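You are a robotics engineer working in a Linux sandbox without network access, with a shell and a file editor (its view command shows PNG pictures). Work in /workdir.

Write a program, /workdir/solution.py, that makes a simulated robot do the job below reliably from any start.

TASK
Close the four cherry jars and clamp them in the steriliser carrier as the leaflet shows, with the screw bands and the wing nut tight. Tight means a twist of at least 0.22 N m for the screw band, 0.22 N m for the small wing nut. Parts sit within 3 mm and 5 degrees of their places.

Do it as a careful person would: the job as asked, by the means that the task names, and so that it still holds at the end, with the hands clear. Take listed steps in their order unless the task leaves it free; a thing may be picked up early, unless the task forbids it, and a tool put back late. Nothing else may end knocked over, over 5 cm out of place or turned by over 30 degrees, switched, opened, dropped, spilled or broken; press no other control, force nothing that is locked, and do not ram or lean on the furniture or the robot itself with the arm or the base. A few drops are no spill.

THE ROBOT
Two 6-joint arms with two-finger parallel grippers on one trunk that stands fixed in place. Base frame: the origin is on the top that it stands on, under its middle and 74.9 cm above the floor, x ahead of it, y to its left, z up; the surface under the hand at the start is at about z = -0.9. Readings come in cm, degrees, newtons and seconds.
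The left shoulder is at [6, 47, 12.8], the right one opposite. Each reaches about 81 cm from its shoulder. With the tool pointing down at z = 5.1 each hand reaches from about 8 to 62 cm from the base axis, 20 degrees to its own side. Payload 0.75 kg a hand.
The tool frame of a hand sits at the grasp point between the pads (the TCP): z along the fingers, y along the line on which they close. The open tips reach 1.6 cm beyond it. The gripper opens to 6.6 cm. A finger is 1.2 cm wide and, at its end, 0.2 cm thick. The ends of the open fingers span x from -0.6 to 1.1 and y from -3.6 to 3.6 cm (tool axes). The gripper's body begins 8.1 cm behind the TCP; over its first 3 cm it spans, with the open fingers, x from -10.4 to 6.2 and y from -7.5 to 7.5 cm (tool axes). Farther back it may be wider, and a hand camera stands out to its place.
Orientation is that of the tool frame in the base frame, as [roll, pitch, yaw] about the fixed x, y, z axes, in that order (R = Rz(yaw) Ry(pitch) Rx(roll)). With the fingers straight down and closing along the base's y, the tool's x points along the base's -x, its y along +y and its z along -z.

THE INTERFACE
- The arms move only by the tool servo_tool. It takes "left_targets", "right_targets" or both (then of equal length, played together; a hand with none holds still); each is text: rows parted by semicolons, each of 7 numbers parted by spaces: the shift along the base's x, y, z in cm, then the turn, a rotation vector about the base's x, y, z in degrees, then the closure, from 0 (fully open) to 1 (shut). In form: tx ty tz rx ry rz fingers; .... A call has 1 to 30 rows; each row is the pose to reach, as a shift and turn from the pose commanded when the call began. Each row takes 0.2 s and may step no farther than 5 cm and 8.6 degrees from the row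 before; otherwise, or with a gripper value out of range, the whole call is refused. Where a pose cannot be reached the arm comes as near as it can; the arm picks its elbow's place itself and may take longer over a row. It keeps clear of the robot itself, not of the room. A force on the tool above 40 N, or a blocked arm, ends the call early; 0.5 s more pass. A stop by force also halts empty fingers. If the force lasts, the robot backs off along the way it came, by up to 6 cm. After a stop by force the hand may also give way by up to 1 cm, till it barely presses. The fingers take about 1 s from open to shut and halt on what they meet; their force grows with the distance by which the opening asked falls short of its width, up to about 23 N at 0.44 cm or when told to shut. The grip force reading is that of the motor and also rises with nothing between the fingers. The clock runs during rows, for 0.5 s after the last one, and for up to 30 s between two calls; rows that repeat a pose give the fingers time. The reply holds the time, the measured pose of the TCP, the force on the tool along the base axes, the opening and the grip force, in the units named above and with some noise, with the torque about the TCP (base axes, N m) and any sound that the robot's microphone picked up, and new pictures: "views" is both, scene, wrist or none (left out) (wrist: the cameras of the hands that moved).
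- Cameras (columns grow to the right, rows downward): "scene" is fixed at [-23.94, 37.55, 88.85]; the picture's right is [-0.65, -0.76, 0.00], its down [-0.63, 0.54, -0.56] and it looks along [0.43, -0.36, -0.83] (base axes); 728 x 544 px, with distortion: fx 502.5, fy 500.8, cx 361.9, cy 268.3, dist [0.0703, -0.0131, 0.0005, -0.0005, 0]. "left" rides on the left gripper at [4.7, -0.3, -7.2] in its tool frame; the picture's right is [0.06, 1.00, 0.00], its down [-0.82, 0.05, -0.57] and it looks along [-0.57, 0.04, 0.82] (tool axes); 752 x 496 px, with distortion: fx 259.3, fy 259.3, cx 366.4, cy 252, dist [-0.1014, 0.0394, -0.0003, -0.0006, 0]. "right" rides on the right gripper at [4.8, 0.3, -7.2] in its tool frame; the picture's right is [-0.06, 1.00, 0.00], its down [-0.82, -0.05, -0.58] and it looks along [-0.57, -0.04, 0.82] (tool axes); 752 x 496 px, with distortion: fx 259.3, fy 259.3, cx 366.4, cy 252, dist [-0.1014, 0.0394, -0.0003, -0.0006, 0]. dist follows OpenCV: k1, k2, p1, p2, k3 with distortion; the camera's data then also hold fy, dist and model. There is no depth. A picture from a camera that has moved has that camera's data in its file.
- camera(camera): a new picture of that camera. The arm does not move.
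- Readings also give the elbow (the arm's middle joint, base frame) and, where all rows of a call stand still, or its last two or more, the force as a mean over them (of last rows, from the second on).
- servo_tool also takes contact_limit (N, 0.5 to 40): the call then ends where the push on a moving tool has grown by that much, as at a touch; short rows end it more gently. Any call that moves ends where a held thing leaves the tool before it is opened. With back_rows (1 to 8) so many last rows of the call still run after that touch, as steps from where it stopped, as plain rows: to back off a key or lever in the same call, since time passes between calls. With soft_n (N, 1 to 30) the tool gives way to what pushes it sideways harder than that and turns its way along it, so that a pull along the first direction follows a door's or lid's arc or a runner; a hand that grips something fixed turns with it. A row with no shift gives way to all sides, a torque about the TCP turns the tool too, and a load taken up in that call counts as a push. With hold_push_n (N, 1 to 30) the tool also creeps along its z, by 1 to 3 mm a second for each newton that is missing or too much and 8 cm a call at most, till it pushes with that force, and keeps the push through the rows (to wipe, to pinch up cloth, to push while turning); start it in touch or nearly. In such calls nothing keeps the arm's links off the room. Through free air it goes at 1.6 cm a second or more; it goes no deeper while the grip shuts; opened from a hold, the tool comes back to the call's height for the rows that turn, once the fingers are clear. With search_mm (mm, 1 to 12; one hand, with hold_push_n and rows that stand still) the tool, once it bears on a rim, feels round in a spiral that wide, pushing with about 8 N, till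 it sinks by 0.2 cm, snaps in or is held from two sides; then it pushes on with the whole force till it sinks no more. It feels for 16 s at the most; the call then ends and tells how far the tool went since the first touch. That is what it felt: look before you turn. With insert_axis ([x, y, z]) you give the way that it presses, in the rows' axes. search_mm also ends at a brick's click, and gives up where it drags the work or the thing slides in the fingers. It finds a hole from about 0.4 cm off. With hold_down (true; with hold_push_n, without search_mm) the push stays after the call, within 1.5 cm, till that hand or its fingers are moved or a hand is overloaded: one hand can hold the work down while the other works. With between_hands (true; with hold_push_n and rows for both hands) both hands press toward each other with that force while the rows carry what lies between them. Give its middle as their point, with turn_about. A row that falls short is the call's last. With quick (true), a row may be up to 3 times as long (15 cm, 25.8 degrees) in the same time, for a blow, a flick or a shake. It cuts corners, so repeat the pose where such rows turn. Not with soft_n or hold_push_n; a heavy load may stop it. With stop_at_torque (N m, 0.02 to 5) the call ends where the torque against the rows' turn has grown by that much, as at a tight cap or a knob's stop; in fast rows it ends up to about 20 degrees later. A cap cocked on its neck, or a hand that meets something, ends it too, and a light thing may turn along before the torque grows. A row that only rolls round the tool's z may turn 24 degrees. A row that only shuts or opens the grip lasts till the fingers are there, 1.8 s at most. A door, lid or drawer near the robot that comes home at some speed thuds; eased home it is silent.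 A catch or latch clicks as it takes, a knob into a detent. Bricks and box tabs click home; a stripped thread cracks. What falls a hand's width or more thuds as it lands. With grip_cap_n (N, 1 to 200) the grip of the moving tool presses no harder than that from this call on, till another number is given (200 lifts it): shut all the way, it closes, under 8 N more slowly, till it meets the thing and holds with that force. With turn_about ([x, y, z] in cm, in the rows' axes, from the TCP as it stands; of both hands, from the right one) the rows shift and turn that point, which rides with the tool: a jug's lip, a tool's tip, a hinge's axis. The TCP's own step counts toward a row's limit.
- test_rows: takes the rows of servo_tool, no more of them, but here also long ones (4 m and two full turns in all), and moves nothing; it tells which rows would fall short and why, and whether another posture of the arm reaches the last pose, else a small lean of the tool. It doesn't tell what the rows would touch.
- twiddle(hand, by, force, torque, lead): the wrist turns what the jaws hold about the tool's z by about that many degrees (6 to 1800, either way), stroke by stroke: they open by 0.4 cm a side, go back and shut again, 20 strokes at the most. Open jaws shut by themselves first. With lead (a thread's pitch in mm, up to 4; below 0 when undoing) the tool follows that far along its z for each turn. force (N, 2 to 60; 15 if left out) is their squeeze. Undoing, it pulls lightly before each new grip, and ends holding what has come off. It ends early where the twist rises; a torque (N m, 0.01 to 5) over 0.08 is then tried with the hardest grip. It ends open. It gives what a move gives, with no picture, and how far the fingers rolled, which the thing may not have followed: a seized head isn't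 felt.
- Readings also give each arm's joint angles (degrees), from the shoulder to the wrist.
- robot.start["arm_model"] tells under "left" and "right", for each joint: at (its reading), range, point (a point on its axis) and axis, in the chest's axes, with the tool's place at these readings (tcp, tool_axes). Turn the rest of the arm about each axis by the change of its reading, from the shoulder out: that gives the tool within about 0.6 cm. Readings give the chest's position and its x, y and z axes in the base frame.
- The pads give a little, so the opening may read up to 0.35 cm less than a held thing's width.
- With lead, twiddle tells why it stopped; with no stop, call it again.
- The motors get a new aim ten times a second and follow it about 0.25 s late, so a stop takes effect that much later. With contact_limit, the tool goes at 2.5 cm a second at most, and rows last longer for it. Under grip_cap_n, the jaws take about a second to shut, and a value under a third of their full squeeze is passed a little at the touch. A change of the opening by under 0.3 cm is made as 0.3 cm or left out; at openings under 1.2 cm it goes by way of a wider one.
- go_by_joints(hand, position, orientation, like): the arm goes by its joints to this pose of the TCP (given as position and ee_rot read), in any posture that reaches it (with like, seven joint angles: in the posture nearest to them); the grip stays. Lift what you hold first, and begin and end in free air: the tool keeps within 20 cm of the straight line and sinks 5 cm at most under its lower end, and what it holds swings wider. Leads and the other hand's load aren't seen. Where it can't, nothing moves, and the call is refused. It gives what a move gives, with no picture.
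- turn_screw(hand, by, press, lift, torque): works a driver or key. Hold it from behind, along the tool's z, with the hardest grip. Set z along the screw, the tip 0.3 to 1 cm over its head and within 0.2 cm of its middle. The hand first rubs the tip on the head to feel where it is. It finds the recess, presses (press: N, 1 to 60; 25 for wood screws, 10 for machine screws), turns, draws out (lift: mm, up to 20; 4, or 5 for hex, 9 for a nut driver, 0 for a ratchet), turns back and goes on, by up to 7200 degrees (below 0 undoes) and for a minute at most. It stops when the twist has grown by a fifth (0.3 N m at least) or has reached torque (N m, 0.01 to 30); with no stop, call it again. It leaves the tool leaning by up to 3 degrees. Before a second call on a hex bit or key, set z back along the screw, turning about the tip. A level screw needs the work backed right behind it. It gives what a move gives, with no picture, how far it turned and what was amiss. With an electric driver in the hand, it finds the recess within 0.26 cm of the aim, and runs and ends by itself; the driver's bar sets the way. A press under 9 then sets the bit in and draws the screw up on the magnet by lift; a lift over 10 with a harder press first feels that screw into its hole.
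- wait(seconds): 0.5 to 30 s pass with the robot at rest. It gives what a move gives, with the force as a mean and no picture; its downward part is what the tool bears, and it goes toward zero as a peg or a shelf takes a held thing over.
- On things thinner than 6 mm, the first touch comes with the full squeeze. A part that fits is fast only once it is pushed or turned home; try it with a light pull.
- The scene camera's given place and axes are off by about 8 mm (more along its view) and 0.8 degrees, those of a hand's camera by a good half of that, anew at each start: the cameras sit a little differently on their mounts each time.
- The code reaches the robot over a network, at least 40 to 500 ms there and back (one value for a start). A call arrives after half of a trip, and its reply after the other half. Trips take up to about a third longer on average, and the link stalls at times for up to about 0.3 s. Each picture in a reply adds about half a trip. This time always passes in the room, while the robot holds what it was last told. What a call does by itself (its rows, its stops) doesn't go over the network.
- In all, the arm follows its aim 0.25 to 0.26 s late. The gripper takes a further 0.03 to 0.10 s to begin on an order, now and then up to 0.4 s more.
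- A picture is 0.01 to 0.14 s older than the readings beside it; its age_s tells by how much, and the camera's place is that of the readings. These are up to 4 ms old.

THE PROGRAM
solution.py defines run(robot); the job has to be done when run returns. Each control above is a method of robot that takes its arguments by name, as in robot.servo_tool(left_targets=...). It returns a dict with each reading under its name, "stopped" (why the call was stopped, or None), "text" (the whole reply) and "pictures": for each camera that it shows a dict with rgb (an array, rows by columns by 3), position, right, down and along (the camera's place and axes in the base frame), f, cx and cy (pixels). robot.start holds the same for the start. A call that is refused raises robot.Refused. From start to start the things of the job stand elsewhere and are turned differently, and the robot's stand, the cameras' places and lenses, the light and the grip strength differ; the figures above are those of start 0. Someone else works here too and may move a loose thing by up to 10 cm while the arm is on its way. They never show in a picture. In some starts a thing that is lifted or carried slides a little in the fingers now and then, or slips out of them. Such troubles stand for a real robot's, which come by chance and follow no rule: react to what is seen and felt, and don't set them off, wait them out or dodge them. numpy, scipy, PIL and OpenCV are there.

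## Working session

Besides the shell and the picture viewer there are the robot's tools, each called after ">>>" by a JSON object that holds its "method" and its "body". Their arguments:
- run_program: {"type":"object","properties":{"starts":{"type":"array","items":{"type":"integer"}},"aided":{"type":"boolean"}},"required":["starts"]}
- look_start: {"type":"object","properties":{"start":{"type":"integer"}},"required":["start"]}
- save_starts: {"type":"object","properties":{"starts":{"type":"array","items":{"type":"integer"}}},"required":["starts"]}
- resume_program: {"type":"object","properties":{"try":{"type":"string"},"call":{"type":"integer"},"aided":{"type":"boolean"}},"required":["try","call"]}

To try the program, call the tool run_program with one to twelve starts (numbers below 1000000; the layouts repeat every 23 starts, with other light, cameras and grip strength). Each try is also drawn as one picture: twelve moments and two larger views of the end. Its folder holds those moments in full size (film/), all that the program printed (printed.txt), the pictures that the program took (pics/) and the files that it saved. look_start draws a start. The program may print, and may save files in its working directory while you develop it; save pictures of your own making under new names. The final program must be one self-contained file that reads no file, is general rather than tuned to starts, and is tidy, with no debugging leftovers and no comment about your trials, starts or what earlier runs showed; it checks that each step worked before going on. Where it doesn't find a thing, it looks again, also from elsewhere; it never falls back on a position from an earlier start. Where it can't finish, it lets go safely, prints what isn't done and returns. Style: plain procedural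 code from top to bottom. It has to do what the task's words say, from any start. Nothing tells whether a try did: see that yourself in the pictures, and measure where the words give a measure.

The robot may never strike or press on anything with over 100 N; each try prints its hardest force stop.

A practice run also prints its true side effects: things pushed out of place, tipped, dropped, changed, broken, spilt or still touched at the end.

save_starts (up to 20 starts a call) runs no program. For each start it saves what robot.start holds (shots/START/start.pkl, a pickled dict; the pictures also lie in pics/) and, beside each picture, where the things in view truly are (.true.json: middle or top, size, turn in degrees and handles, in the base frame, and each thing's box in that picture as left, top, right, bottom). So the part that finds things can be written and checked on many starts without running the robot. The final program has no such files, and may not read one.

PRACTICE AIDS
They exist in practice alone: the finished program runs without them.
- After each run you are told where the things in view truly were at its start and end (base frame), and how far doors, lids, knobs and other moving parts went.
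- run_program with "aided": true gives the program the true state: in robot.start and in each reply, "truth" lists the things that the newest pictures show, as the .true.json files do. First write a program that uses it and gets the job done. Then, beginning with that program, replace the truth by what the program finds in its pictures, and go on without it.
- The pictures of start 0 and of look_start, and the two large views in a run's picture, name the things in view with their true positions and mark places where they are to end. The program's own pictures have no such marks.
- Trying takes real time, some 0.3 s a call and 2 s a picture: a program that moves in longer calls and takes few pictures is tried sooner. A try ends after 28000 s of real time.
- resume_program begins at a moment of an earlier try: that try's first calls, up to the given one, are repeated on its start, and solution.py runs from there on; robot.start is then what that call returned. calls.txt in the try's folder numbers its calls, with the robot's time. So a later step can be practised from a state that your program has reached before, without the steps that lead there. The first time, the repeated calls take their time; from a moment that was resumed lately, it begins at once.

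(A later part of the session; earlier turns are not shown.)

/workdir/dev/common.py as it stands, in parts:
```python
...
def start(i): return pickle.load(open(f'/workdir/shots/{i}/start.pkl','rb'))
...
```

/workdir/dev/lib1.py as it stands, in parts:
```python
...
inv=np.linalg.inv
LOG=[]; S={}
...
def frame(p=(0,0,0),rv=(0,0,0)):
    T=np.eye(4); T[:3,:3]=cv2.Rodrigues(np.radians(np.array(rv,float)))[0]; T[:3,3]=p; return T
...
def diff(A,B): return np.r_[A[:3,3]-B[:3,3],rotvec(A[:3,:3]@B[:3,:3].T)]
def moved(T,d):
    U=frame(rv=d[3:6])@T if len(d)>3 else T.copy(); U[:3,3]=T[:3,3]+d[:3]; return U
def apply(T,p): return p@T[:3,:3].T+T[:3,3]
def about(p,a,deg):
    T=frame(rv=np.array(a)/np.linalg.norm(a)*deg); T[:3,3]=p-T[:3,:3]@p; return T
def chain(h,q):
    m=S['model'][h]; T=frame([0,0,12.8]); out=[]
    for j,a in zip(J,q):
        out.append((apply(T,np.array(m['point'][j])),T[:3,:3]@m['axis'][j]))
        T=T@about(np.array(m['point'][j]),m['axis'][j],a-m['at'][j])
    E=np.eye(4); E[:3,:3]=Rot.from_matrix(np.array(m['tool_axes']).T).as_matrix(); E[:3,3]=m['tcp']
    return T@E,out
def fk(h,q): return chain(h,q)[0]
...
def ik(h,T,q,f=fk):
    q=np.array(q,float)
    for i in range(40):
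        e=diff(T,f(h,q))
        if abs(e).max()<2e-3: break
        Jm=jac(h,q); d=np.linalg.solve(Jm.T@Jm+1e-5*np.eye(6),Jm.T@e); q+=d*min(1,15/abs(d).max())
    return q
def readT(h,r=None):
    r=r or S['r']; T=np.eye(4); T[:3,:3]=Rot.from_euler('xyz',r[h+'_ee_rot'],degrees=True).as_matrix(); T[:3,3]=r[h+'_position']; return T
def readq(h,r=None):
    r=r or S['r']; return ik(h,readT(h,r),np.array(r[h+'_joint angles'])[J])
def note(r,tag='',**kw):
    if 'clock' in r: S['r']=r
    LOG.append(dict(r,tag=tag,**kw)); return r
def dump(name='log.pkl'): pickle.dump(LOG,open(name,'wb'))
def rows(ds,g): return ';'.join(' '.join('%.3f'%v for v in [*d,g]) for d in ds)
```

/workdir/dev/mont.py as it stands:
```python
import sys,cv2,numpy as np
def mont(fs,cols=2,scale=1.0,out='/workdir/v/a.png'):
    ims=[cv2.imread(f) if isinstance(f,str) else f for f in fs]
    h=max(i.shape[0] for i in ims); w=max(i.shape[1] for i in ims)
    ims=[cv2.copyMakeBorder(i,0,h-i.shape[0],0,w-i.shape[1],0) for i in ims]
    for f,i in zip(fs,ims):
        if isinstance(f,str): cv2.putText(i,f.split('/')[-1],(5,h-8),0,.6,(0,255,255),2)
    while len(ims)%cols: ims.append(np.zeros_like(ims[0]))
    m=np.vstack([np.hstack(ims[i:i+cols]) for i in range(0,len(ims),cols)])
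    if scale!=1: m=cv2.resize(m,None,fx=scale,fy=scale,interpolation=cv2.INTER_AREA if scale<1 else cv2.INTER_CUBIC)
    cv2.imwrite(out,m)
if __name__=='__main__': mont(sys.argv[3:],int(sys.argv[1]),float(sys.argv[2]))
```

View /workdir/v/a.png

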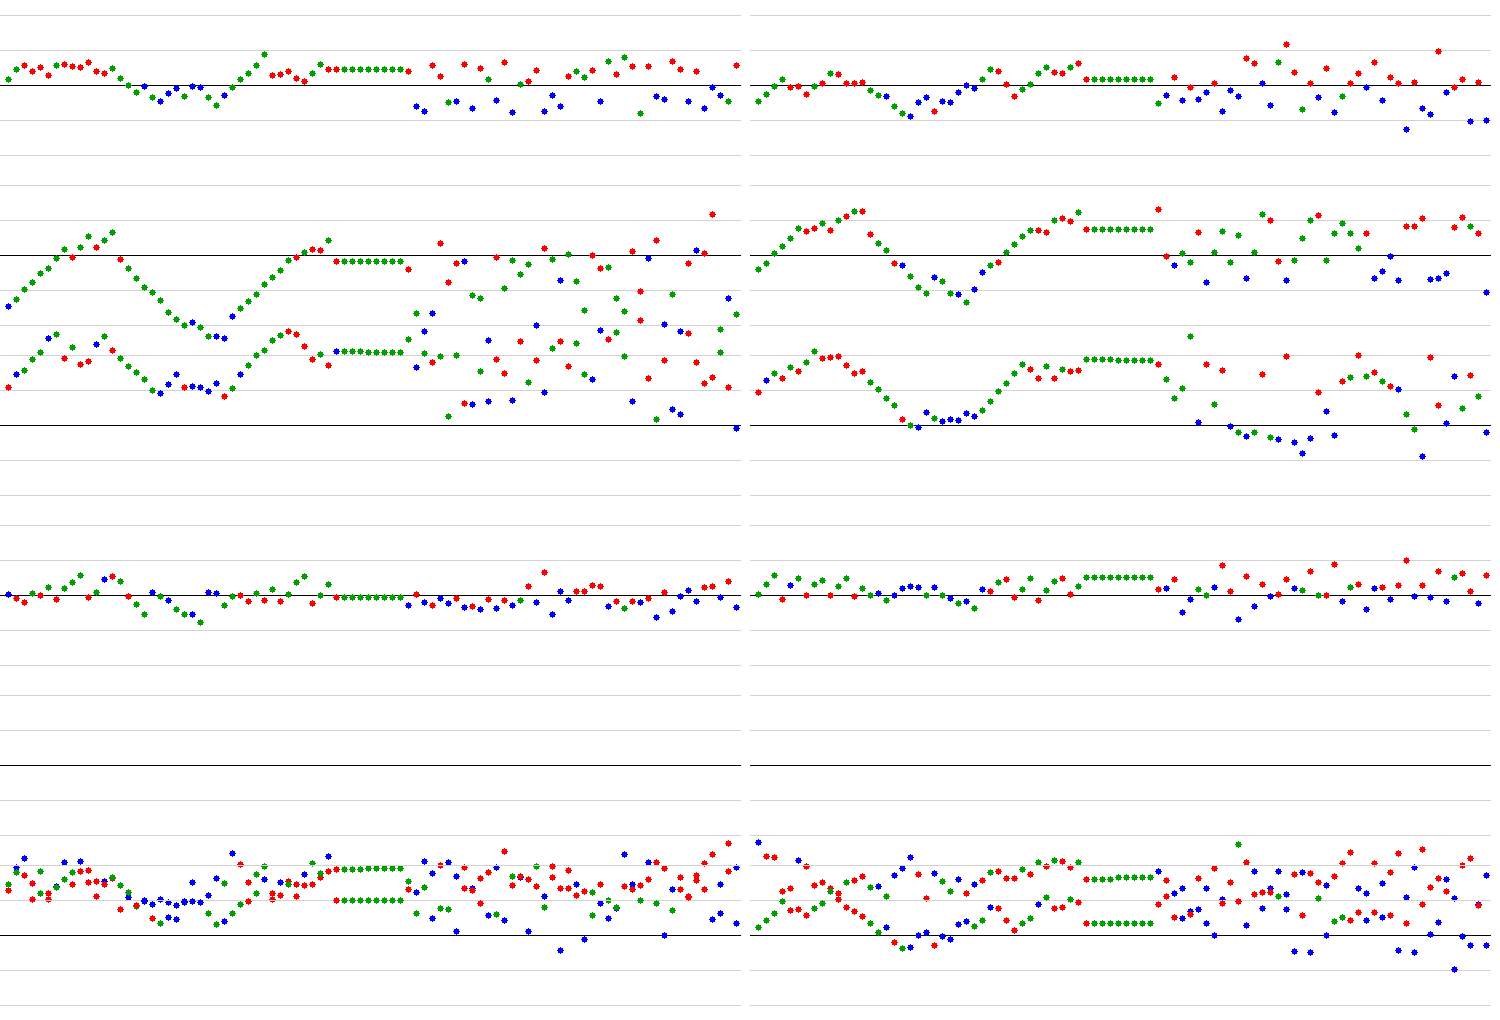

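```bash
cd /workdir; cat > dev/lib2.py <<'E'
CAL={'left':np.array([-0.15,-0.24,-0.09,-0.05,0.6,-0.32,0.67,0.75,-5.1,-4.25,0.34,0.98,0.12,-0.16,-0.09,0.27,1.05,-0.34,0.26,4.67,-1.,-0.07,-0.04,-0.15,-0.25,-0.78,-0.61]),
'right':np.array([-0.15,-0.43,-0.04,-0.34,-0.57,0.39,-0.26,0.24,-0.14,0.79,0.92,0.75,0.52,0.1,-0.04,-0.09,0.59,0.35,-0.3,-0.68,0.39,0.34,-0.09,0.09,-0.18,0.7,0.01])}
BAND=np.array([0.22,0.42,0.38,0.1,0.1,0.25])
SH={'left':np.array([6,47.]),'right':np.array([6,-47.])}
Z0=-0.9
def tfk(h,q):
    x=CAL[h]; T,ax=chain(h,q); D=np.eye(4); dq=x[6:12].copy()
    for k,j in enumerate((1,2,4)):
        p,a=ax[j]; w=ax[4][0] if j<4 else T[:3,3]; dq[j]+=x[18+k]*np.cross(w-p,[0,0,-1])@a/30
    for (p,a),d in zip(ax,dq): D=D@about(p,a,d)
    Z=frame(rv=[0,0,(1 if h=='left' else -1)*q[5]])
    return frame(x[21:24],x[24:27])@D@T@Z@frame(x[12:15],x[15:18])@inv(Z)
def down(p,yaw,pitch=0):
    T=np.eye(4); T[:3,:3]=Rot.from_euler('ZY',[yaw,pitch],degrees=True).as_matrix()@np.diag([-1.,1,-1]); T[:3,3]=p; return T
def azim(h,p): return np.degrees(np.arctan2(p[1]-SH[h][1],p[0]-SH[h][0]))
def wrap(a): return (a+180)%360-180
def heading(T): return np.degrees(np.arctan2(-T[0,1],T[1,1]))
def solve(h,T):
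    s=1 if h=='left' else -1; a=azim(h,T[:3,3])
    q=ik(h,T,[-s*a,10,80,0,90,s*wrap(heading(T)-a)],tfk)
    if abs(diff(T,tfk(h,q))).max()>0.05 or q[2]<14 or abs(q[5])>174: print('UNREACHABLE',h,T[:3,3],q)
    return q
def here(h): return tfk(h,readq(h))
def init(robot,g={}):
    S['robot']=robot; note(robot.start,'start')
    S['model']=robot.start.get('arm_model') or pickle.load(open('/workdir/shots/0/start.pkl','rb'))['arm_model']
    S['lag']={h:np.zeros(6) for h in SH}; S['g']={h:g.get(h,0.) for h in SH}
BASEKEYS=('position','ee_rot','wrist_','grip_width','finger_force','joint','elbow','chest','clock','text','pictures','truth','stopped','mean force','arm_model')
def show(h,tag=''):
    r=S['r']; T=here(h)
    ex={k:v for k,v in r.items() if not any(b in k for b in BASEKEYS)}
    print('%d %s t=%.0f'%(len(LOG)-1,tag,r['clock']),T[:3,3]-[0,0,Z0],'tilt',np.degrees(T[:2,2]).round(1),'hd %.0f'%heading(T),'F',r.get(h+'_mean force',r[h+'_wrist_force']),'T',r[h+'_wrist_torque'],'w',r[h+'_grip_width'],r[h+'_finger_force'],r['stopped'] or '',ex or '')
def play(h,ds,tag='',g=None,free=False,quiet=False,**kw):
    if g is not None: S['g'][h]=g
    q0=readq(h); qc=q0+S['lag'][h]
    r=note(S['robot'].servo_tool(**{h+'_targets':rows(ds,S['g'][h])},**kw),tag)
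    lag=ik(h,moved(fk(h,qc),np.array(ds[-1],float)),readq(h))-readq(h)
    if r['stopped'] or 'hold_push_n' in kw or 'soft_n' in kw: lag*=0
    S['lag'][h]=np.clip(lag,-BAND*1.2,BAND*1.2) if free else lag
    if not quiet or r['stopped']: show(h,tag)
    return r
def go(h,T,tag='go',step=3.,g=None,free=True,**kw):
    q1=solve(h,T)
    while True:
        q0=readq(h); dq=q1-q0
        part=min(1,150/max(abs(dq[5])+abs(dq[0]),1e-6))
        qa=q0+S['lag'][h]; qb=q0+dq*part+BAND*np.clip(dq/0.1,-1,1)
        A,B=fk(h,qa),fk(h,qb); d=diff(B,A)
        n=int(np.ceil(max(np.linalg.norm(d[:3])/step,np.linalg.norm(d[3:])/7.5,1e-3)))
        n=min(n,29)
        ds=[np.r_[d[:3]*t,diff(fk(h,qa+(qb-qa)*t),A)[3:]] for t in np.arange(1,n+1)/n]
        if part==1: return play(h,ds+ds[-1:],tag,g,free,**kw)
        play(h,ds,tag,g,True,quiet=True)
def settle(h,T,tag='settle',tol=0.1,n=6,off=(0,0,0),**kw):
    for i in range(n):
        go(h,T,tag,quiet=True,**kw); e=diff(T@frame(off),here(h)@frame(off))
        if np.linalg.norm(e[:2])<tol and abs(e[2])<2*tol: break
    show(h,tag+' x%d'%(i+1))
def grip(h,g,tag='grip',**kw): return play(h,[np.zeros(6)]*2,tag,g,**kw)
def look(h,tag='look',scene=True):
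    r=note(S['robot'].servo_tool(**{h+'_targets':rows([np.zeros(6)],S['g'][h])},views='both' if scene else 'wrist'),tag); S['truth']=r['truth']; return r
def tr(name,near):
    t=min([t for t in S['truth'] if name in t['name']],key=lambda t:np.linalg.norm(np.array(t['centre'][:2])-near[:2]))
    print('    TRUTH',t['name'],t['centre'],'yaw',t['yaw'],'tilt',t['tilt'],'z',np.array(t['foot_top_z'])-Z0,{k:v for k,v in t.items() if k not in ('name','centre','size','yaw','tilt','foot_top_z','box')} or ''); return t
def pick(h,name,p,yaw,z,lift,g0=0):
    go(h,down([*here(h)[:2,3],Z0+18],heading(here(h))),g=g0,quiet=True)
    go(h,down([*p,Z0+16],yaw),views='wrist',quiet=True)
    settle(h,down([*p,Z0+z+4],yaw)); look(h,scene=False)
    settle(h,down([*p,Z0+z],yaw),step=1,n=3); look(h,scene=False)
    grip(h,1); look(h); tr(name,p)
    go(h,down([*p,Z0+lift],yaw)); look(h); t=tr(name,p)
    print('    in hand',apply(inv(here(h)),np.array(t['centre'])))
def centre(h,name,xy,n=3):
    for i in range(n):
        look(h); t=tr(name,here(h)[:3,3]); e=np.array(xy)-t['centre'][:2]
        if np.linalg.norm(e)<0.12: break
        settle(h,moved(here(h),[*e,0]),n=3)
CAR=frame([27.31,3.89,Z0],[0,0,3.3])
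def well(a,b): return apply(CAR,np.array([4.2*a,4.2*b,0]))[:2]
E
cat > dev/e3.py <<'E'
def run(robot):
    init(robot)
    try:
        go('right',down([30,-30,20],0))
        h='left'; W=well(-1,-1)
        pick(h,'jar',[27,24],45,6.2,18)
        go(h,down([18,14,Z0+16],45)); go(h,down([*W,Z0+14],45))
        settle(h,down([*W,Z0+6.2+3.2],45),off=(0,0,6))
        centre(h,'jar',W)
        T=here(h)
        for i in range(1,8):
            go(h,moved(T,[0,0,-0.45*i]),'lower',free=False)
        look(h); tr('jar',W); tr('carrier',W)
        play(h,[np.zeros(6)]*5,'push',hold_push_n=10)
        look(h); tr('jar',W); tr('carrier',W)
        for i in range(3): play(h,[[0,0,0,0,0,-3*k] for k in (1,2,3,3,3)],'twist')
        look(h); tr('jar',W); tr('carrier',W)
        grip(h,0); go(h,moved(here(h),[0,0,10])); look(h); tr('jar',W); tr('carrier',W)
        pick(h,'stopper',[9.7,12.1],-30,2.85,14,0.2)
        go(h,down([*W,Z0+14],45))
        settle(h,down([*W,Z0+7.9+2.85+0.8],45))
        centre(h,'stopper',W)
        T=here(h)
        for i in range(1,6):
            go(h,moved(T,[0,0,-0.4*i]),'lower',free=False)
        look(h); tr('stopper',W); tr('jar',W)
        play(h,[np.zeros(6)]*5,'push',hold_push_n=10)
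        look(h); tr('stopper',W); tr('jar',W)
        grip(h,0.3); go(h,moved(here(h),[0,0,5])); look(h); tr('stopper',W); tr('jar',W)
        go(h,down([25,25,20],0))
        h='right'
        pick(h,'band',[40.2,-28.8],45,1.9,14)
        go(h,down([*W,Z0+14],100))
        settle(h,down([*W,Z0+9.2+1.9+0.5],100))
        centre(h,'band',W)
        T=here(h)
        for i in range(1,8):
            go(h,moved(T,[0,0,-0.4*i]),'lower',free=False)
        look(h); tr('band',W); tr('stopper',W); tr('jar',W)
        for i in range(4):
            play(h,[[0,0,0,0,0,-7*k] for k in (1,2,3,4,4,4)],'twist',hold_push_n=5)
            look(h); tr('band',W); tr('jar',W)
    finally: dump()
E
cat dev/lib1.py dev/lib2.py dev/e3.py > solution.py
```

```text
(no output)
```

>>> {"method": "run_program", "body": {"starts": [0], "aided": true}}

```text
start 0: the program ran to its end; ended at 140 s after 116 calls; force stops 0; side effects: canner band3 is still touched; picture: runs/006_start0/film.png
truly, at the start (base frame, cm): small cherry jar middle [27.0, 24.0, 2.7], turned -29.0 degrees; glass stopper middle [9.7, 12.1, 0.0], turned 5.0 degrees; small cherry jar middle [41.2, 42.2, 2.7], turned 117.0 degrees; glass stopper middle [51.5, -11.2, 0.0], turned 162.0 degrees; small cherry jar middle [47.1, 30.8, 2.7], turned 66.0 degrees; glass stopper middle [36.0, -15.7, 0.0], turned -10.0 degrees; small cherry jar middle [6.6, 27.0, 2.7], turned -125.0 degrees; glass stopper middle [28.6, -17.4, 0.0], turned -96.0 degrees; hold-down cross middle [48.3, 14.6, 0.2], turned -48.0 degrees; screw band middle [24.1, -40.5, -0.1], turned -132.0 degrees; screw band middle [5.9, -17.0, -0.1], turned -101.0 degrees; screw band middle [49.7, -2.3, -0.1], turned 10.0 degrees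; screw band middle [40.2, -28.8, -0.1], turned -85.0 degrees; small wing nut middle [20.8, 32.8, 0.0], turned 16.0 degrees; steriliser carrier middle [27.3, 3.9, 5.3], turned -87.0 degrees; leaflet middle [72.1, 3.6, 12.3], turned -85.0 degrees
truly, at the end (base frame, cm): small cherry jar middle [23.2, -0.5, 3.5], turned -66.0 degrees; glass stopper middle [23.3, -0.4, 7.6], turned 70.0 degrees; small cherry jar middle [41.2, 42.2, 2.7], turned 117.0 degrees; glass stopper middle [51.5, -11.2, 0.0], turned 162.0 degrees; small cherry jar middle [47.1, 30.8, 2.7], turned 66.0 degrees; glass stopper middle [36.0, -15.7, 0.0], turned -10.0 degrees; small cherry jar middle [6.6, 27.0, 2.7], turned -125.0 degrees; glass stopper middle [28.6, -17.4, 0.0], turned -96.0 degrees; hold-down cross middle [48.3, 14.6, 0.2], turned -48.0 degrees; screw band middle [24.1, -40.5, -0.1], turned -132.0 degrees; screw band middle [5.9, -17.0, -0.1], turned -101.0 degrees; screw band middle [49.7, -2.3, -0.1], turned 10.0 degrees; screw band middle [23.2, -0.4, 7.5], turned -140.0 degrees; small wing nut middle [20.8, 32.8, 0.0], turned 16.0 degrees; steriliser carrier middle [27.3, 3.9, 5.3], turned -87.0 degrees
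] T [0.05, -0.06, 0.05] w 5.68 22.6  
    TRUTH screw band [40.2, -28.8, 11.6] yaw -85.0 tilt 0 z [11.6 13.3] 
    in hand [ 0.15 -0.05  1.21]
95 go t=117 [23.63 -0.52 14.36] tilt [-0.4  0.5] hd 100 F [-2.3, -7.6, -1.5] T [0.01, -0.02, -0.07] w 5.68 23.0  
99 settle x4 t=121 [23.37 -0.58 11.61] tilt [ 0.  -0.1] hd 100 F [-0.6, -0.8, -0.1] T [0.01, 0.06, 0.0] w 5.68 23.1  
    TRUTH screw band [23.4, -0.6, 9.5] yaw -30.0 tilt 0 z [ 9.6 11.2] 
101 lower t=123 [23.49 -0.41 11.25] tilt [0.4 0.3] hd 100 F [1.0, 0.8, 3.4] T [-0.05, 0.13, 0.02] w 5.68 23.1  
102 lower t=124 [23.42 -0.47 10.72] tilt [0.3 0.2] hd 100 F [0.3, 1.9, 2.1] T [-0.03, -0.02, 0.01] w 5.68 22.5  
103 lower t=125 [23.39 -0.54 10.33] tilt [0.3 0.2] hd 100 F [-0.1, 0.6, 2.4] T [-0.05, -0.01, 0.01] w 5.68 22.8  
104 lower t=126 [23.39 -0.55  9.95] tilt [0.3 0.3] hd 100 F [0.3, 1.0, 2.6] T [-0.14, -0.03, -0.02] w 5.68 22.7  
105 lower t=127 [23.38 -0.51  9.62] tilt [0.2 0.2] hd 100 F [0.4, 1.2, 3.1] T [-0.11, 0.04, 0.02] w 5.68 22.4  
106 lower t=128 [23.41 -0.47  9.59] tilt [0.2 0.4] hd 100 F [1.5, 2.3, 12.1] T [-0.25, 0.23, 0.02] w 5.68 22.0  
107 lower t=129 [23.42 -0.46  9.56] tilt [0.4 0.7] hd 100 F [0.9, -0.2, 14.2] T [-0.22, 0.13, -0.04] w 5.68 22.0  
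    TRUTH screw band [23.4, -0.5, 7.5] yaw -29.0 tilt 0 z [7.6 9.2] 
    TRUTH glass stopper [23.5, -0.5, 7.5] yaw 75.0 tilt 3 z [7.4 9.5] 
    TRUTH small cherry jar [23.4, -0.5, 3.5] yaw -60.0 tilt 0 z [0.8 8. ] 
109 twist t=131 [23.42 -0.48  9.53] tilt [ 0.6 -0.3] hd 72 F [-1.25, -4.55, 6.35] T [0.15, 0.22, 0.07] w 5.68 22.8  
    TRUTH screw band [23.4, -0.5, 7.5] yaw -57.0 tilt 0 z [7.6 9.2] 
    TRUTH small cherry jar [23.4, -0.5, 3.5] yaw -61.0 tilt 0 z [0.8 8. ] 
111 twist t=134 [23.39 -0.46  9.52] tilt [ 0.3 -1.4] hd 44 F [-1.04, -4.12, 7.46] T [0.16, 0.1, 0.06] w 5.68 22.8  
    TRUTH screw band [23.4, -0.5, 7.5] yaw -84.0 tilt 1 z [7.5 9.2] 
    TRUTH small cherry jar [23.4, -0.5, 3.5] yaw -62.0 tilt 1 z [0.7 8. ] 
113 twist t=137 [23.29 -0.4   9.52] tilt [-0.5 -2.2] hd 17 F [-1.57, -6.04, 8.09] T [0.24, 0.04, 0.08] w 5.68 22.4  
    TRUTH screw band [23.2, -0.5, 7.5] yaw -112.0 tilt 1 z [7.5 9.3] 
    TRUTH small cherry jar [23.3, -0.5, 3.5] yaw -65.0 tilt 1 z [0.7 8.1] 
115 twist t=139 [23.3  -0.31  9.53] tilt [-1.1 -2.4] hd -11 F [-1.38, -5.35, 6.48] T [0.36, -0.06, 0.1] w 5.68 22.5  
    TRUTH screw band [23.2, -0.4, 7.5] yaw -140.0 tilt 2 z [7.4 9.3] 
    TRUTH small cherry jar [23.2, -0.5, 3.5] yaw -66.0 tilt 2 z [0.7 8.2]
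```

```bash
cd /workdir; head -85 runs/006_start0/printed.txt | cut -c1-170 | sed 's/small cherry //; s/    TRUTH/ T/' | grep -v ' go t'; ls runs/006_start0/pics/*.png | xargs -n1 basename | tr '\n' ' '
```

```text
6 settle x3 t=9 [26.95 23.99 10.21] tilt [-0.2  0. ] hd 45 F [-2.5, 1.0, -1.3] T [0.0, 0.06, 0.04] w 6.6 0.1  
10 settle x3 t=13 [26.85 24.18  6.02] tilt [-0.6  0.4] hd 45 F [-0.8, -0.1, -3.3] T [-0.04, -0.05, -0.01] w 6.6 0.0  
12 grip t=16 [27.02 24.13  6.09] tilt [-0.3  0.3] hd 45 F [0.65, -0.74, -0.74] T [0.03, 0.1, 0.0] w 5.48 22.6  
 T jar [26.4, 24.7, 2.7] yaw -32.0 tilt 0 z [0.  7.2] 
 T jar [26.9, 24.0, 14.3] yaw -32.0 tilt 1 z [11.5 18.8] 
    in hand [0.16 0.11 2.25]
20 settle x3 t=26 [23.44 -0.54  9.22] tilt [0.  0.1] hd 45 F [-1.0, 2.7, -4.3] T [-0.05, 0.07, 0.01] w 5.48 22.9  
 T jar [23.4, -0.5, 6.1] yaw -32.0 tilt 1 z [ 3.3 10.7] 
22 lower t=28 [23.44 -0.59  8.79] tilt [0.1 0. ] hd 45 F [-0.2, -1.2, 0.1] T [0.01, 0.05, 0.0] w 5.48 23.1  
23 lower t=29 [23.42 -0.49  8.3 ] tilt [ 0.2 -0.1] hd 45 F [0.5, -1.8, -0.6] T [0.03, 0.08, -0.11] w 5.48 22.9  
24 lower t=30 [23.45 -0.72  8.08] tilt [ 0.3 -0.7] hd 45 F [-0.7, -1.5, -0.1] T [0.1, -0.02, 0.03] w 5.45 22.9  
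25 lower t=31 [23.45 -0.5   7.45] tilt [ 0.3 -0.1] hd 45 F [1.3, -0.5, -0.3] T [-0.01, 0.06, 0.02] w 5.45 22.7  
26 lower t=32 [23.46 -0.66  7.04] tilt [ 0.2 -0.2] hd 45 F [-1.2, 1.4, 0.2] T [0.21, 0.04, 0.0] w 5.48 23.2  
27 lower t=33 [23.42 -0.56  6.69] tilt [ 0.3 -0.3] hd 45 F [0.5, -2.3, 4.8] T [0.24, 0.1, -0.02] w 5.48 22.9  
28 lower t=34 [23.42 -0.56  6.68] tilt [ 0.3 -0.3] hd 45 F [-1.1, 2.1, 7.3] T [0.39, 0.2, -0.06] w 5.48 22.9  
 T jar [23.4, -0.5, 3.5] yaw -32.0 tilt 2 z [0.7 8.1] 
 T steriliser carrier [27.3, 3.9, 5.3] yaw -87.0 tilt 0 z [ 0.  12.5] 
30 push t=37 [23.42 -0.57  6.68] tilt [ 0.3 -0.3] hd 45 F [-0.74, 1.18, 8.86] T [0.55, 0.24, -0.04] w 5.48 22.7  
 T jar [23.4, -0.5, 3.5] yaw -32.0 tilt 2 z [0.7 8.1] 
 T steriliser carrier [27.3, 3.9, 5.3] yaw -87.0 tilt 0 z [ 0.  12.5] 
32 twist t=39 [23.32 -0.63  6.6 ] tilt [-0.3 -0.3] hd 37 F [-3.53, 5.44, 7.08] T [0.21, 0.06, 0.23] w 5.45 22.7  
33 twist t=41 [23.35 -0.62  6.55] tilt [-0.8  0.2] hd 28 F [-3.18, 5.67, 7.27] T [0.21, 0.06, 0.31] w 5.45 22.7  
34 twist t=42 [23.55 -0.7   6.56] tilt [-0.9  1. ] hd 18 F [-2.32, 5.46, 5.99] T [-0.21, -0.09, 0.11] w 5.45 22.8  
 T jar [23.4, -0.5, 3.5] yaw -59.0 tilt 0 z [0.8 8. ] 
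 T steriliser carrier [27.3, 3.9, 5.3] yaw -87.0 tilt 0 z [ 0.  12.5] 
36 grip t=44 [23.39 -0.67  6.03] tilt [-1.4  1.3] hd 18 F [-1.2, 2.5, 2.14] T [0.0, -0.04, 0.09] w 6.57 0.0  
 T jar [23.4, -0.5, 3.5] yaw -59.0 tilt 0 z [0.8 8. ] 
 T steriliser carrier [27.3, 3.9, 5.3] yaw -87.0 tilt 0 z [ 0.  12.5] 
43 settle x3 t=54 [ 9.68 12.06  6.87] tilt [0.  0.3] hd -30 F [-0.9, 4.8, -0.6] T [-0.04, 0.0, 0.03] w 5.25 0.0  
47 settle x3 t=59 [ 9.81 12.48  2.74] tilt [0.4 1. ] hd -31 F [-1.0, -0.5, 2.1] T [-0.1, 0.04, -0.09] w 5.28 0.2  
49 grip t=61 [ 9.85 12.6   2.68] tilt [0.3 1.3] hd -30 F [-0.13, -0.91, 4.86] T [0.05, -0.03, -0.04] w 3.5 23.5  
 T glass stopper [10.4, 13.2, 1.0] yaw -11.0 tilt 44 z [-1.2  5. ] 
 T glass stopper [10.5, 12.3, 12.1] yaw -9.0 tilt 44 z [ 9.9 16.1] 
    in hand [-0.52  0.16  0.49]
58 settle x5 t=72 [23.46 -0.53 11.46] tilt [-0.1  0. ] hd 45 F [2.4, -5.5, -1.8] T [-0.05, -0.05, -0.1] w 3.5 22.6  
 T glass stopper [23.9, -0.1, 10.3] yaw 66.0 tilt 43 z [ 8.1 14.2] 
62 settle x3 t=76 [23.   -1.05 11.42] tilt [-0.  -0.1] hd 45 F [-0.8, 3.8, -0.8] T [-0.03, -0.03, 0.09] w 3.5 23.3  
 T glass stopper [23.5, -0.6, 10.2] yaw 66.0 tilt 43 z [ 8.1 14.2] 
66 settle x3 t=80 [22.86 -0.93 11.36] tilt [-0.2  0.3] hd 45 F [-1.0, 2.2, -2.6] T [-0.1, -0.01, -0.05] w 3.5 23.0  
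 T glass stopper [23.3, -0.5, 10.2] yaw 65.0 tilt 43 z [ 8.  14.1] 
68 lower t=82 [22.87 -1.03 11.09] tilt [-0.  -0.1] hd 45 F [-0.2, -0.4, -0.1] T [-0.08, 0.03, 0.01] w 3.5 22.9  
69 lower t=83 [22.82 -0.92 10.66] tilt [-0.1  0.1] hd 45 F [0.0, -1.8, 1.1] T [0.05, 0.06, -0.01] w 3.5 22.9  
70 lower t=84 [22.85 -0.96 10.48] tilt [-0.  -0.2] hd 45 F [-0.2, 0.3, 1.2] T [0.05, 0.04, -0.11] w 3.5 23.1  
71 lower t=85 [22.86 -0.96 10.09] tilt [ 0.  -0.4] hd 45 F [0.8, -1.1, 1.7] T [0.05, 0.04, 0.0] w 3.5 22.5  
72 lower t=86 [22.91 -1.08  9.84] tilt [ 0.1 -0.5] hd 45 F [-0.3, 0.3, 1.3] T [0.02, 0.06, 0.0] w 3.5 22.8  
 T glass stopper [23.4, -0.6, 8.6] yaw 66.0 tilt 42 z [ 6.5 12.5] 
 T jar [23.4, -0.5, 3.5] yaw -59.0 tilt 0 z [0.8 8. ] 
74 push t=88 [22.88 -1.1   9.73] tilt [ 0.2 -0.9] hd 45 F [0.48, 0.63, 11.25] T [0.28, 0.24, -0.1] w 3.5 23.2  
 T glass stopper [23.4, -0.6, 8.5] yaw 66.0 tilt 42 z [ 6.4 12.4] 
 T jar [23.4, -0.5, 3.5] yaw -59.0 tilt 0 z [0.8 8. ] 
76 grip t=90 [23.04 -1.3   9.77] tilt [ 0.5 -1.4] hd 45 F [-0.18, 0.5, 10.85] T [0.22, 0.15, 0.01] w 4.55 0.1  
 T glass stopper [23.1, -0.4, 7.8] yaw 77.0 tilt 16 z [ 6.9 10.5] 
 T jar [23.4, -0.6, 3.5] yaw -61.0 tilt 0 z [0.8 8. ] 
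85 settle x4 t=103 [ 40.24 -28.77   6.02] tilt [0.2 0.1] hd 45 F [4.8, 3.0, -0.5] T [-0.01, 0.08, -0.08] w 6.6 0.0  
89 settle x3 t=108 [ 40.23 -28.75   1.9 ] tilt [-0.2 -0.1] hd 45 F [-2.6, -2.0, 0.5] T [-0.03, 0.07, 0.05] w 6.6 0.0  
91 grip t=110 [ 40.27 -28.75   1.91] tilt [-0.  -0.1] hd 45 F [-2.08, -1.72, 0.36] T [-0.04, 0.07, 0.03] w 5.68 22.6  
 T screw band [40.3, -28.8, -0.1] yaw -85.0 tilt 0 z [0.  1.6] 
 T screw band [40.2, -28.8, 11.6] yaw -85.0 tilt 0 z [11.6 13.3] 
    in hand [ 0.15 -0.05  1.21]
99 settle x4 t=121 [23.37 -0.58 11.61] tilt [ 0.  -0.1] hd 100 F [-0.6, -0.8, -0.1] T [0.01, 0.06, 0.0] w 5.68 23.1  
 T screw band [23.4, -0.6, 9.5] yaw -30.0 tilt 0 z [ 9.6 11.2] 
101 lower t=123 [23.49 -0.41 11.25] tilt [0.4 0.3] hd 100 F [1.0, 0.8, 3.4] T [-0.05, 0.13, 0.02] w 5.68 23.1  
102 lower t=124 [23.42 -0.47 10.72] tilt [0.3 0.2] hd 100 F [0.3, 1.9, 2.1] T [-0.03, -0.02, 0.01] w 5.68 22.5  
103 lower t=125 [23.39 -0.54 10.33] tilt [0.3 0.2] hd 100 F [-0.1, 0.6, 2.4] T [-0.05, -0.01, 0.01] w 5.68 22.8  
104 lower t=126 [23.39 -0.55  9.95] tilt [0.3 0.3] hd 100 F [0.3, 1.0, 2.6] T [-0.14, -0.03, -0.02] w 5.68 22.7  
105 lower t=127 [23.38 -0.51  9.62] tilt [0.2 0.2] hd 100 F [0.4, 1.2, 3.1] T [-0.11, 0.04, 0.02] w 5.68 22.4  
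106 lower t=128 [23.41 -0.47  9.59] tilt [0.2 0.4] hd 100 F [1.5, 2.3, 12.1] T [-0.25, 0.23, 0.02] w 5.68 22.0  
107 lower t=129 [23.42 -0.46  9.56] tilt [0.4 0.7] hd 100 F [0.9, -0.2, 14.2] T [-0.22, 0.13, -0.04] w 5.68 22.0  
 T screw band [23.4, -0.5, 7.5] yaw -29.0 tilt 0 z [7.6 9.2] 
 T glass stopper [23.5, -0.5, 7.5] yaw 75.0 tilt 3 z [7.4 9.5] 
 T jar [23.4, -0.5, 3.5] yaw -60.0 tilt 0 z [0.8 8. ] 
109 twist t=131 [23.42 -0.48  9.53] tilt [ 0.6 -0.3] hd 72 F [-1.25, -4.55, 6.35] T [0.15, 0.22, 0.07] w 5.68 22.8  
 T screw band [23.4, -0.5, 7.5] yaw -57.0 tilt 0 z [7.6 9.2] 
 T jar [23.4, -0.5, 3.5] yaw -61.0 tilt 0 z [0.8 8. ] 
000_left.png 000_right.png 000_scene.png 003_left.png 008_left.png 013_left.png 015_left.png 015_scene.png 017_left.png 017_scene.png 024_left.png 024_scene.png 033_left.png 033_scene.png 035_left.png 035_scene.png 039_left.png 039_scene.png 042_left.png 042_scene.png 044_left.png 049_left.png 054_left.png 056_left.png 056_scene.png 058_left.png 058_scene.png 066_left.png 066_scene.png 070_left.png 070_scene.png 074_left.png 074_scene.png 081_left.png 081_scene.png 083_left.png 083_scene.png 086_left.png 086_scene.png 089_right.png 095_right.png 100_right.png 103_right.png 103_scene.png 105_right.png 105_scene.png 112_right.png 112_scene.png 121_right.png 121_scene.png 123_right.png 123_scene.png 125_right.png 125_scene.png 127_right.png 127_scene.png 129_right.png 129_scene.png 
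```

```bash
cd /workdir/runs/006_start0/pics; python3 /workdir/dev/mont.py 2 1 008_left.png 013_left.png 015_left.png 024_left.png 049_left.png 054_left.png
```

```text
(no output)
```

View /workdir/v/a.png

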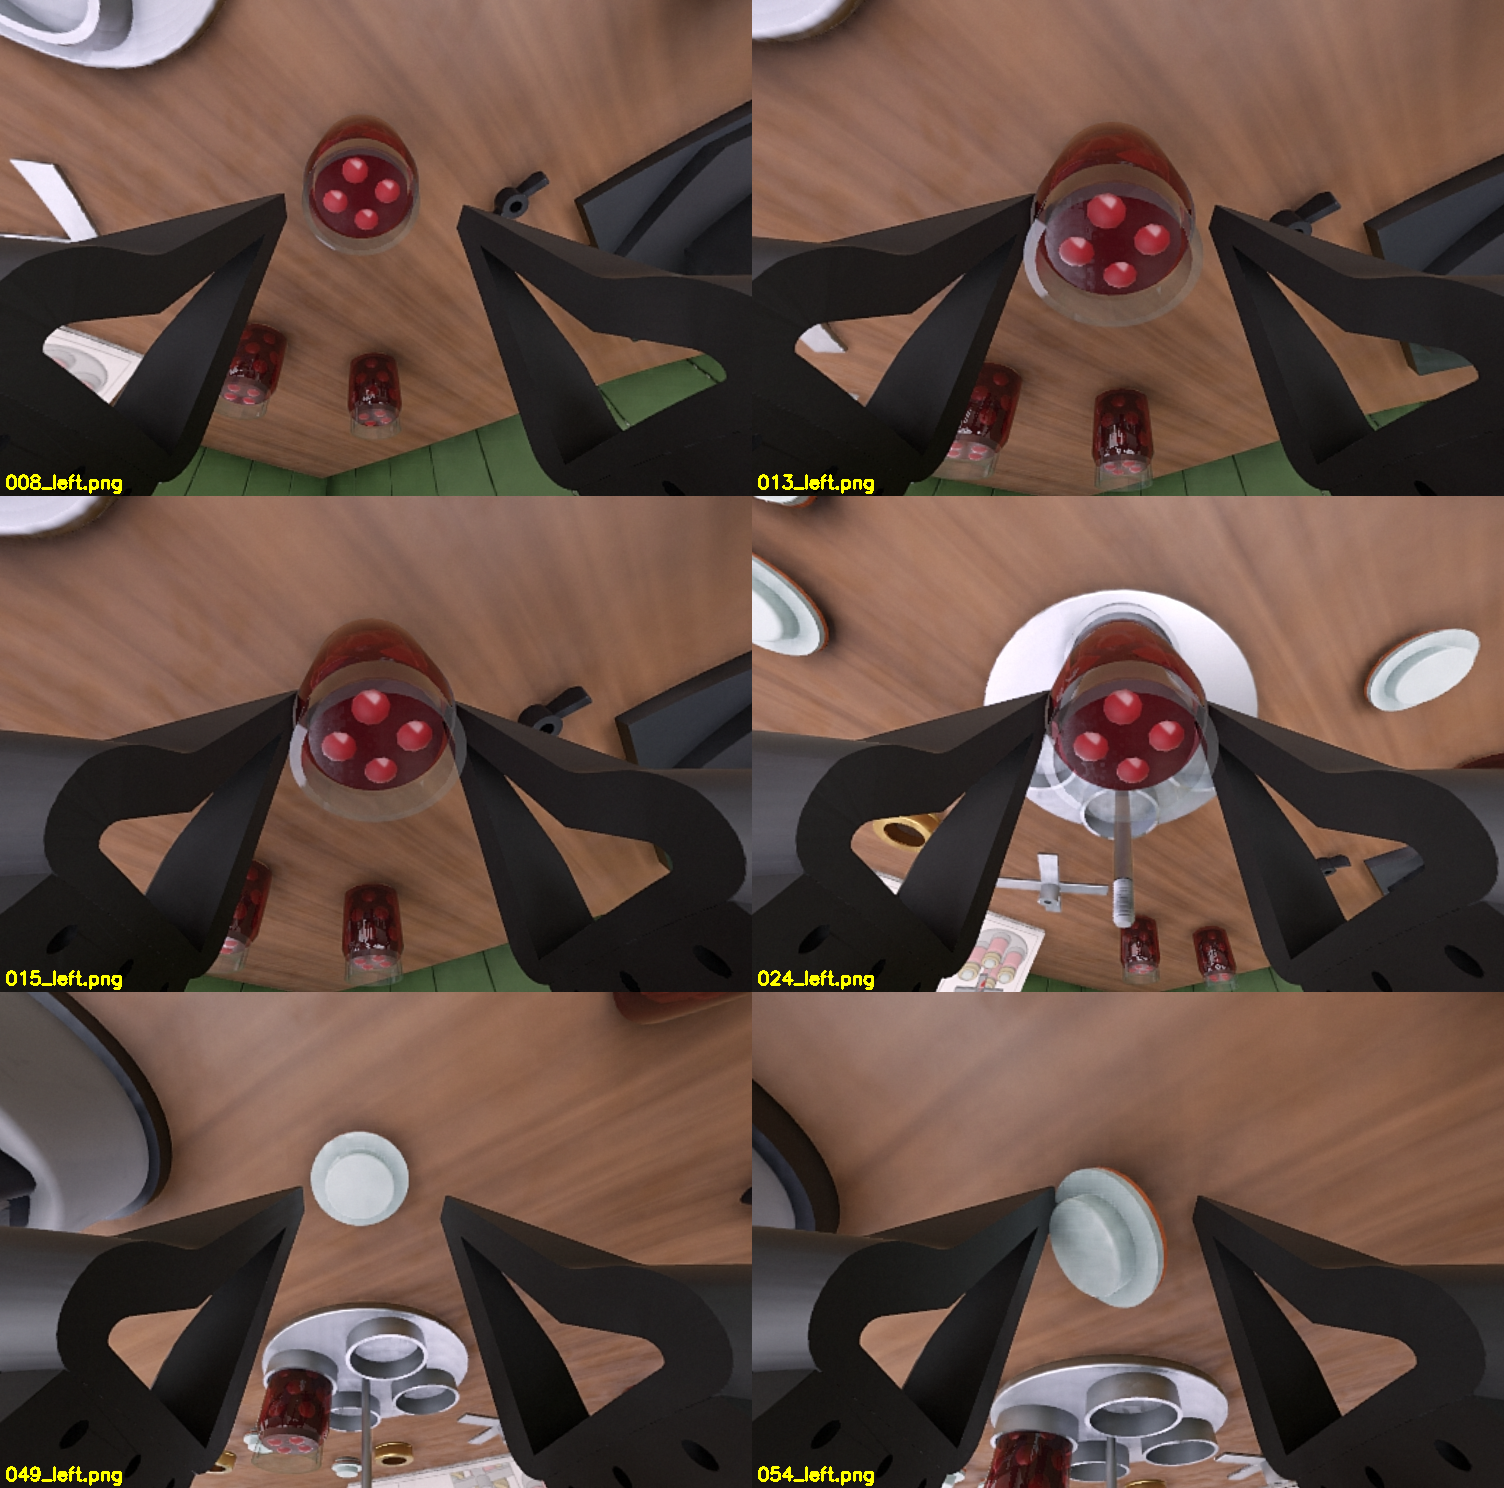

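```bash
cd /workdir; cat > dev/e4.py <<'E'
def run(robot):
    init(robot,{'right':1,'left':0.3})
    try:
        h='right'; W=well(-1,-1)
        for i in range(5):
            r=note(robot.twiddle(hand=h,by=180,force=15,torque=0.3,lead=3),'tw'); show(h,'twiddle'); S['g'][h]=0
            r=robot.camera(camera='scene'); S['truth']=r['truth']; tr('band',W); tr('stopper',W); tr('jar',W); tr('carrier',W)
            robot.camera(camera='right')
    finally: dump()
E
cat dev/lib1.py dev/lib2.py dev/e4.py > solution.py
```

```text
(no output)
```

>>> {"method": "resume_program", "body": {"try": "006_start0", "call": 105, "aided": true}}

```text
start 0: the program ran to its end; ended at 224 s after 15 calls; force stops 0; side effects: none; picture: runs/007_start0/film.png
truly, at the start (base frame, cm): small cherry jar middle [27.0, 24.0, 2.7], turned -29.0 degrees; glass stopper middle [9.7, 12.1, 0.0], turned 5.0 degrees; small cherry jar middle [41.2, 42.2, 2.7], turned 117.0 degrees; glass stopper middle [51.5, -11.2, 0.0], turned 162.0 degrees; small cherry jar middle [47.1, 30.8, 2.7], turned 66.0 degrees; glass stopper middle [36.0, -15.7, 0.0], turned -10.0 degrees; small cherry jar middle [6.6, 27.0, 2.7], turned -125.0 degrees; glass stopper middle [28.6, -17.4, 0.0], turned -96.0 degrees; hold-down cross middle [48.3, 14.6, 0.2], turned -48.0 degrees; screw band middle [24.1, -40.5, -0.1], turned -132.0 degrees; screw band middle [5.9, -17.0, -0.1], turned -101.0 degrees; screw band middle [49.7, -2.3, -0.1], turned 10.0 degrees; screw band middle [40.2, -28.8, -0.1], turned -85.0 degrees; small wing nut middle [20.8, 32.8, 0.0], turned 16.0 degrees; steriliser carrier middle [27.3, 3.9, 5.3], turned -87.0 degrees; leaflet middle [72.1, 3.6, 12.3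], turned -85.0 degrees
truly, at the end (base frame, cm): small cherry jar middle [23.4, -0.5, 3.5], turned -136.0 degrees; glass stopper middle [23.3, -0.5, 7.4], turned -1.0 degrees; small cherry jar middle [41.2, 42.2, 2.7], turned 117.0 degrees; glass stopper middle [51.5, -11.2, 0.0], turned 162.0 degrees; small cherry jar middle [47.1, 30.8, 2.7], turned 66.0 degrees; glass stopper middle [36.0, -15.7, 0.0], turned -10.0 degrees; small cherry jar middle [6.6, 27.0, 2.7], turned -125.0 degrees; glass stopper middle [28.6, -17.4, 0.0], turned -96.0 degrees; hold-down cross middle [48.3, 14.6, 0.2], turned -48.0 degrees; screw band middle [24.1, -40.5, -0.1], turned -132.0 degrees; screw band middle [5.9, -17.0, -0.1], turned -101.0 degrees; screw band middle [49.7, -2.3, -0.1], turned 10.0 degrees; screw band middle [23.4, -0.5, 7.4], turned 107.0 degrees; small wing nut middle [20.8, 32.8, 0.0], turned 16.0 degrees; steriliser carrier middle [27.3, 3.9, 5.3], turned -87.0 degrees
1 twiddle t=134 [23.34 -0.48  9.43] tilt [0.2 0.2] hd -80 F [0.62, 1.92, 1.77] T [0.01, -0.02, -0.02] w 6.6 0.1  {'fingers rolled': 180.0, 'strokes': 2}
    TRUTH screw band [23.3, -0.5, 7.4] yaw 151.0 tilt 0 z [7.5 9.1] 
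    TRUTH glass stopper [23.3, -0.6, 7.5] yaw 4.0 tilt 3 z [7.3 9.5] 
    TRUTH small cherry jar [23.3, -0.5, 3.5] yaw -131.0 tilt 0 z [0.8 8. ] 
    TRUTH steriliser carrier [27.3, 3.9, 5.3] yaw -87.0 tilt 0 z [ 0.  12.5] 
2 twiddle t=188 [23.39 -0.52 10.58] tilt [-0.5  0.6] hd -79 F [1.4, 2.6, 5.4] T [-0.08, 0.12, 0.12] w 5.68 13.3 the arm has no room for the strokes {'fingers rolled': 45.0, 'strokes': 3}
    TRUTH screw band [23.4, -0.5, 7.4] yaw 107.0 tilt 0 z [7.4 9.1] 
    TRUTH glass stopper [23.3, -0.5, 7.5] yaw 0.0 tilt 3 z [7.3 9.5] 
    TRUTH small cherry jar [23.4, -0.5, 3.5] yaw -136.0 tilt 0 z [0.8 8. ] 
    TRUTH steriliser carrier [27.3, 3.9, 5.3] yaw -87.0 tilt 0 z [ 0.  12.5] 
3 twiddle t=219 [23.47 -0.02 11.05] tilt [-0.2  0.3] hd 101 F [0.43, 1.8, 0.54] T [-0.01, 0.06, 0.01] w 0.0 2.6 the grip shut on nothing {'fingers rolled': 0.0, 'strokes': 0}
    TRUTH screw band [23.4, -0.5, 7.4] yaw 107.0 tilt 0 z [7.4 9.1] 
    TRUTH glass stopper [23.3, -0.5, 7.4] yaw -1.0 tilt 1 z [7.4 9.3] 
    TRUTH small cherry jar [23.4, -0.5, 3.5] yaw -136.0 tilt 0 z [0.8 8. ] 
    TRUTH steriliser carrier [27.3, 3.9, 5.3] yaw -87.0 tilt 0 z [ 0.  12.5] 
4 twiddle t=221 [23.47 -0.02 11.05] tilt [-0.2  0.3] hd 101 F [0.59, 1.64, 0.63] T [-0.04, 0.05, -0.01] w 0.0 2.2 the jaws are shut, and hold nothing {'fingers rolled': 0.0, 'strokes': 0}
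    TRUTH screw band [23.4, -0.5, 7.4] yaw 107.0 tilt 0 z [7.4 9.1] 
    TRUTH glass stopper [23.3, -0.5, 7.4] yaw -1.0 tilt 1 z [7.4 9.3] 
    TRUTH small cherry jar [23.4, -0.5, 3.5] yaw -136.0 tilt 0 z [0.8 8. ] 
    TRUTH steriliser carrier [27.3, 3.9, 5.3] yaw -87.0 tilt 0 z [ 0.  12.5] 
5 twiddle t=223 [23.47 -0.02 11.05] tilt [-0.2  0.3] hd 101 F [0.65, 1.69, 0.79] T [-0.03, 0.07, -0.01] w 0.0 2.1 the jaws are shut, and hold nothing {'fingers rolled': 0.0, 'strokes': 0}
    TRUTH screw band [23.4, -0.5, 7.4] yaw 107.0 tilt 0 z [7.4 9.1] 
    TRUTH glass stopper [23.3, -0.5, 7.4] yaw -1.0 tilt 1 z [7.4 9.3] 
    TRUTH small cherry jar [23.4, -0.5, 3.5] yaw -136.0 tilt 0 z [0.8 8. ] 
    TRUTH steriliser carrier [27.3, 3.9, 5.3] yaw -87.0 tilt 0 z [ 0.  12.5]
```

```bash
cd /workdir/dev; cat > t3.py <<'E'
from lib1 import *
L=pickle.load(open('../runs/006_start0/log.pkl','rb')); S['model']=L[0]['arm_model']
for i in (105,107,109,111,113,115):
    T=readT('right',L[i]); print(i,np.degrees(T[:2,2]),T[:3,3],readq('right',L[i]))
print(L[115]['text'][600:])
E
python3 t3.py
cd ..; cat > dev/e5.py <<'E'
def roll(h,deg,tag,per=8.,hold=2,**kw):
    q=readq(h); T=fk(h,q+S['lag'][h]*0+S.get('sag',np.zeros(6))); n=int(np.ceil(abs(deg)/per))
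    ds=[np.r_[0,0,0,T[:3,2]*deg*k/n] for k in range(1,n+1)]
    return play(h,ds+ds[-1:]*hold,tag,**kw)
def state(W):
    r=S['robot'].camera(camera='scene'); S['truth']=r['truth']; b=tr('band',W); j=tr('jar',W); print('      rel',wrap(b['yaw']-j['yaw']))
def run(robot):
    init(robot,{'right':1,'left':0.3})
    S['sag']=np.array([0,0,0,0,-1.2,0])
    try:
        h='right'; W=well(-1,-1); Z=np.zeros(6)
        for i,F in enumerate((8,8,12,16,20,25)):
            play(h,[Z]*4,'press',hold_push_n=F)
            roll(h,45,'turn',hold=0,hold_push_n=F)
            roll(h,45,'turn',hold=0,hold_push_n=F)
            state(W)
            play(h,[Z]*4,'ease',hold_push_n=1)
            grip(h,0)
            roll(h,-100,'back',20,free=True)
            roll(h,10,'fwd',free=True)
            settle(h,down([*W,Z0+9.45],100),n=3)
            grip(h,1)
        state(W); tr('carrier',W); tr('stopper',W)
    finally: dump()
E
cat dev/lib1.py dev/lib2.py dev/e5.py > solution.py
```

```text
105 [1.84 0.48] [23.22 -0.08  8.26] [ 70.49  30.9   73.12  -1.65  74.95 -30.84]
107 [2.03 1.03] [23.26 -0.03  8.21] [ 70.46  30.64  73.67  -1.66  74.08 -30.74]
109 [2.31 0.05] [23.26 -0.04  8.17] [70.69 31.23 72.74 -2.24 75.27 -2.49]
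111 [ 1.92 -1.03] [23.23 -0.02  8.14] [70.72 32.1  71.31 -2.2  76.97 25.28]
113 [ 1.16 -1.93] [23.13  0.03  8.12] [70.67 32.94 69.9  -1.74 78.63 52.8 ]
115 [ 0.55 -2.12] [23.15  0.12  8.12] [70.48 33.41 69.08 -1.2  79.33 80.49]
4, 0.0, 69.2, -1.2, 79.3, 80.4]
right_elbow: [13.19, -26.81, 34.58]
right joints allow a turn about the tool's z of: [90.0, -250.0]
chest position: [-0.0, 0.0, 12.8]
chest axes: [[1.0, 0.0, 0.0001], [0.0, 1.0, 0.0], [-0.0001, 0.0, 1.0]]
```

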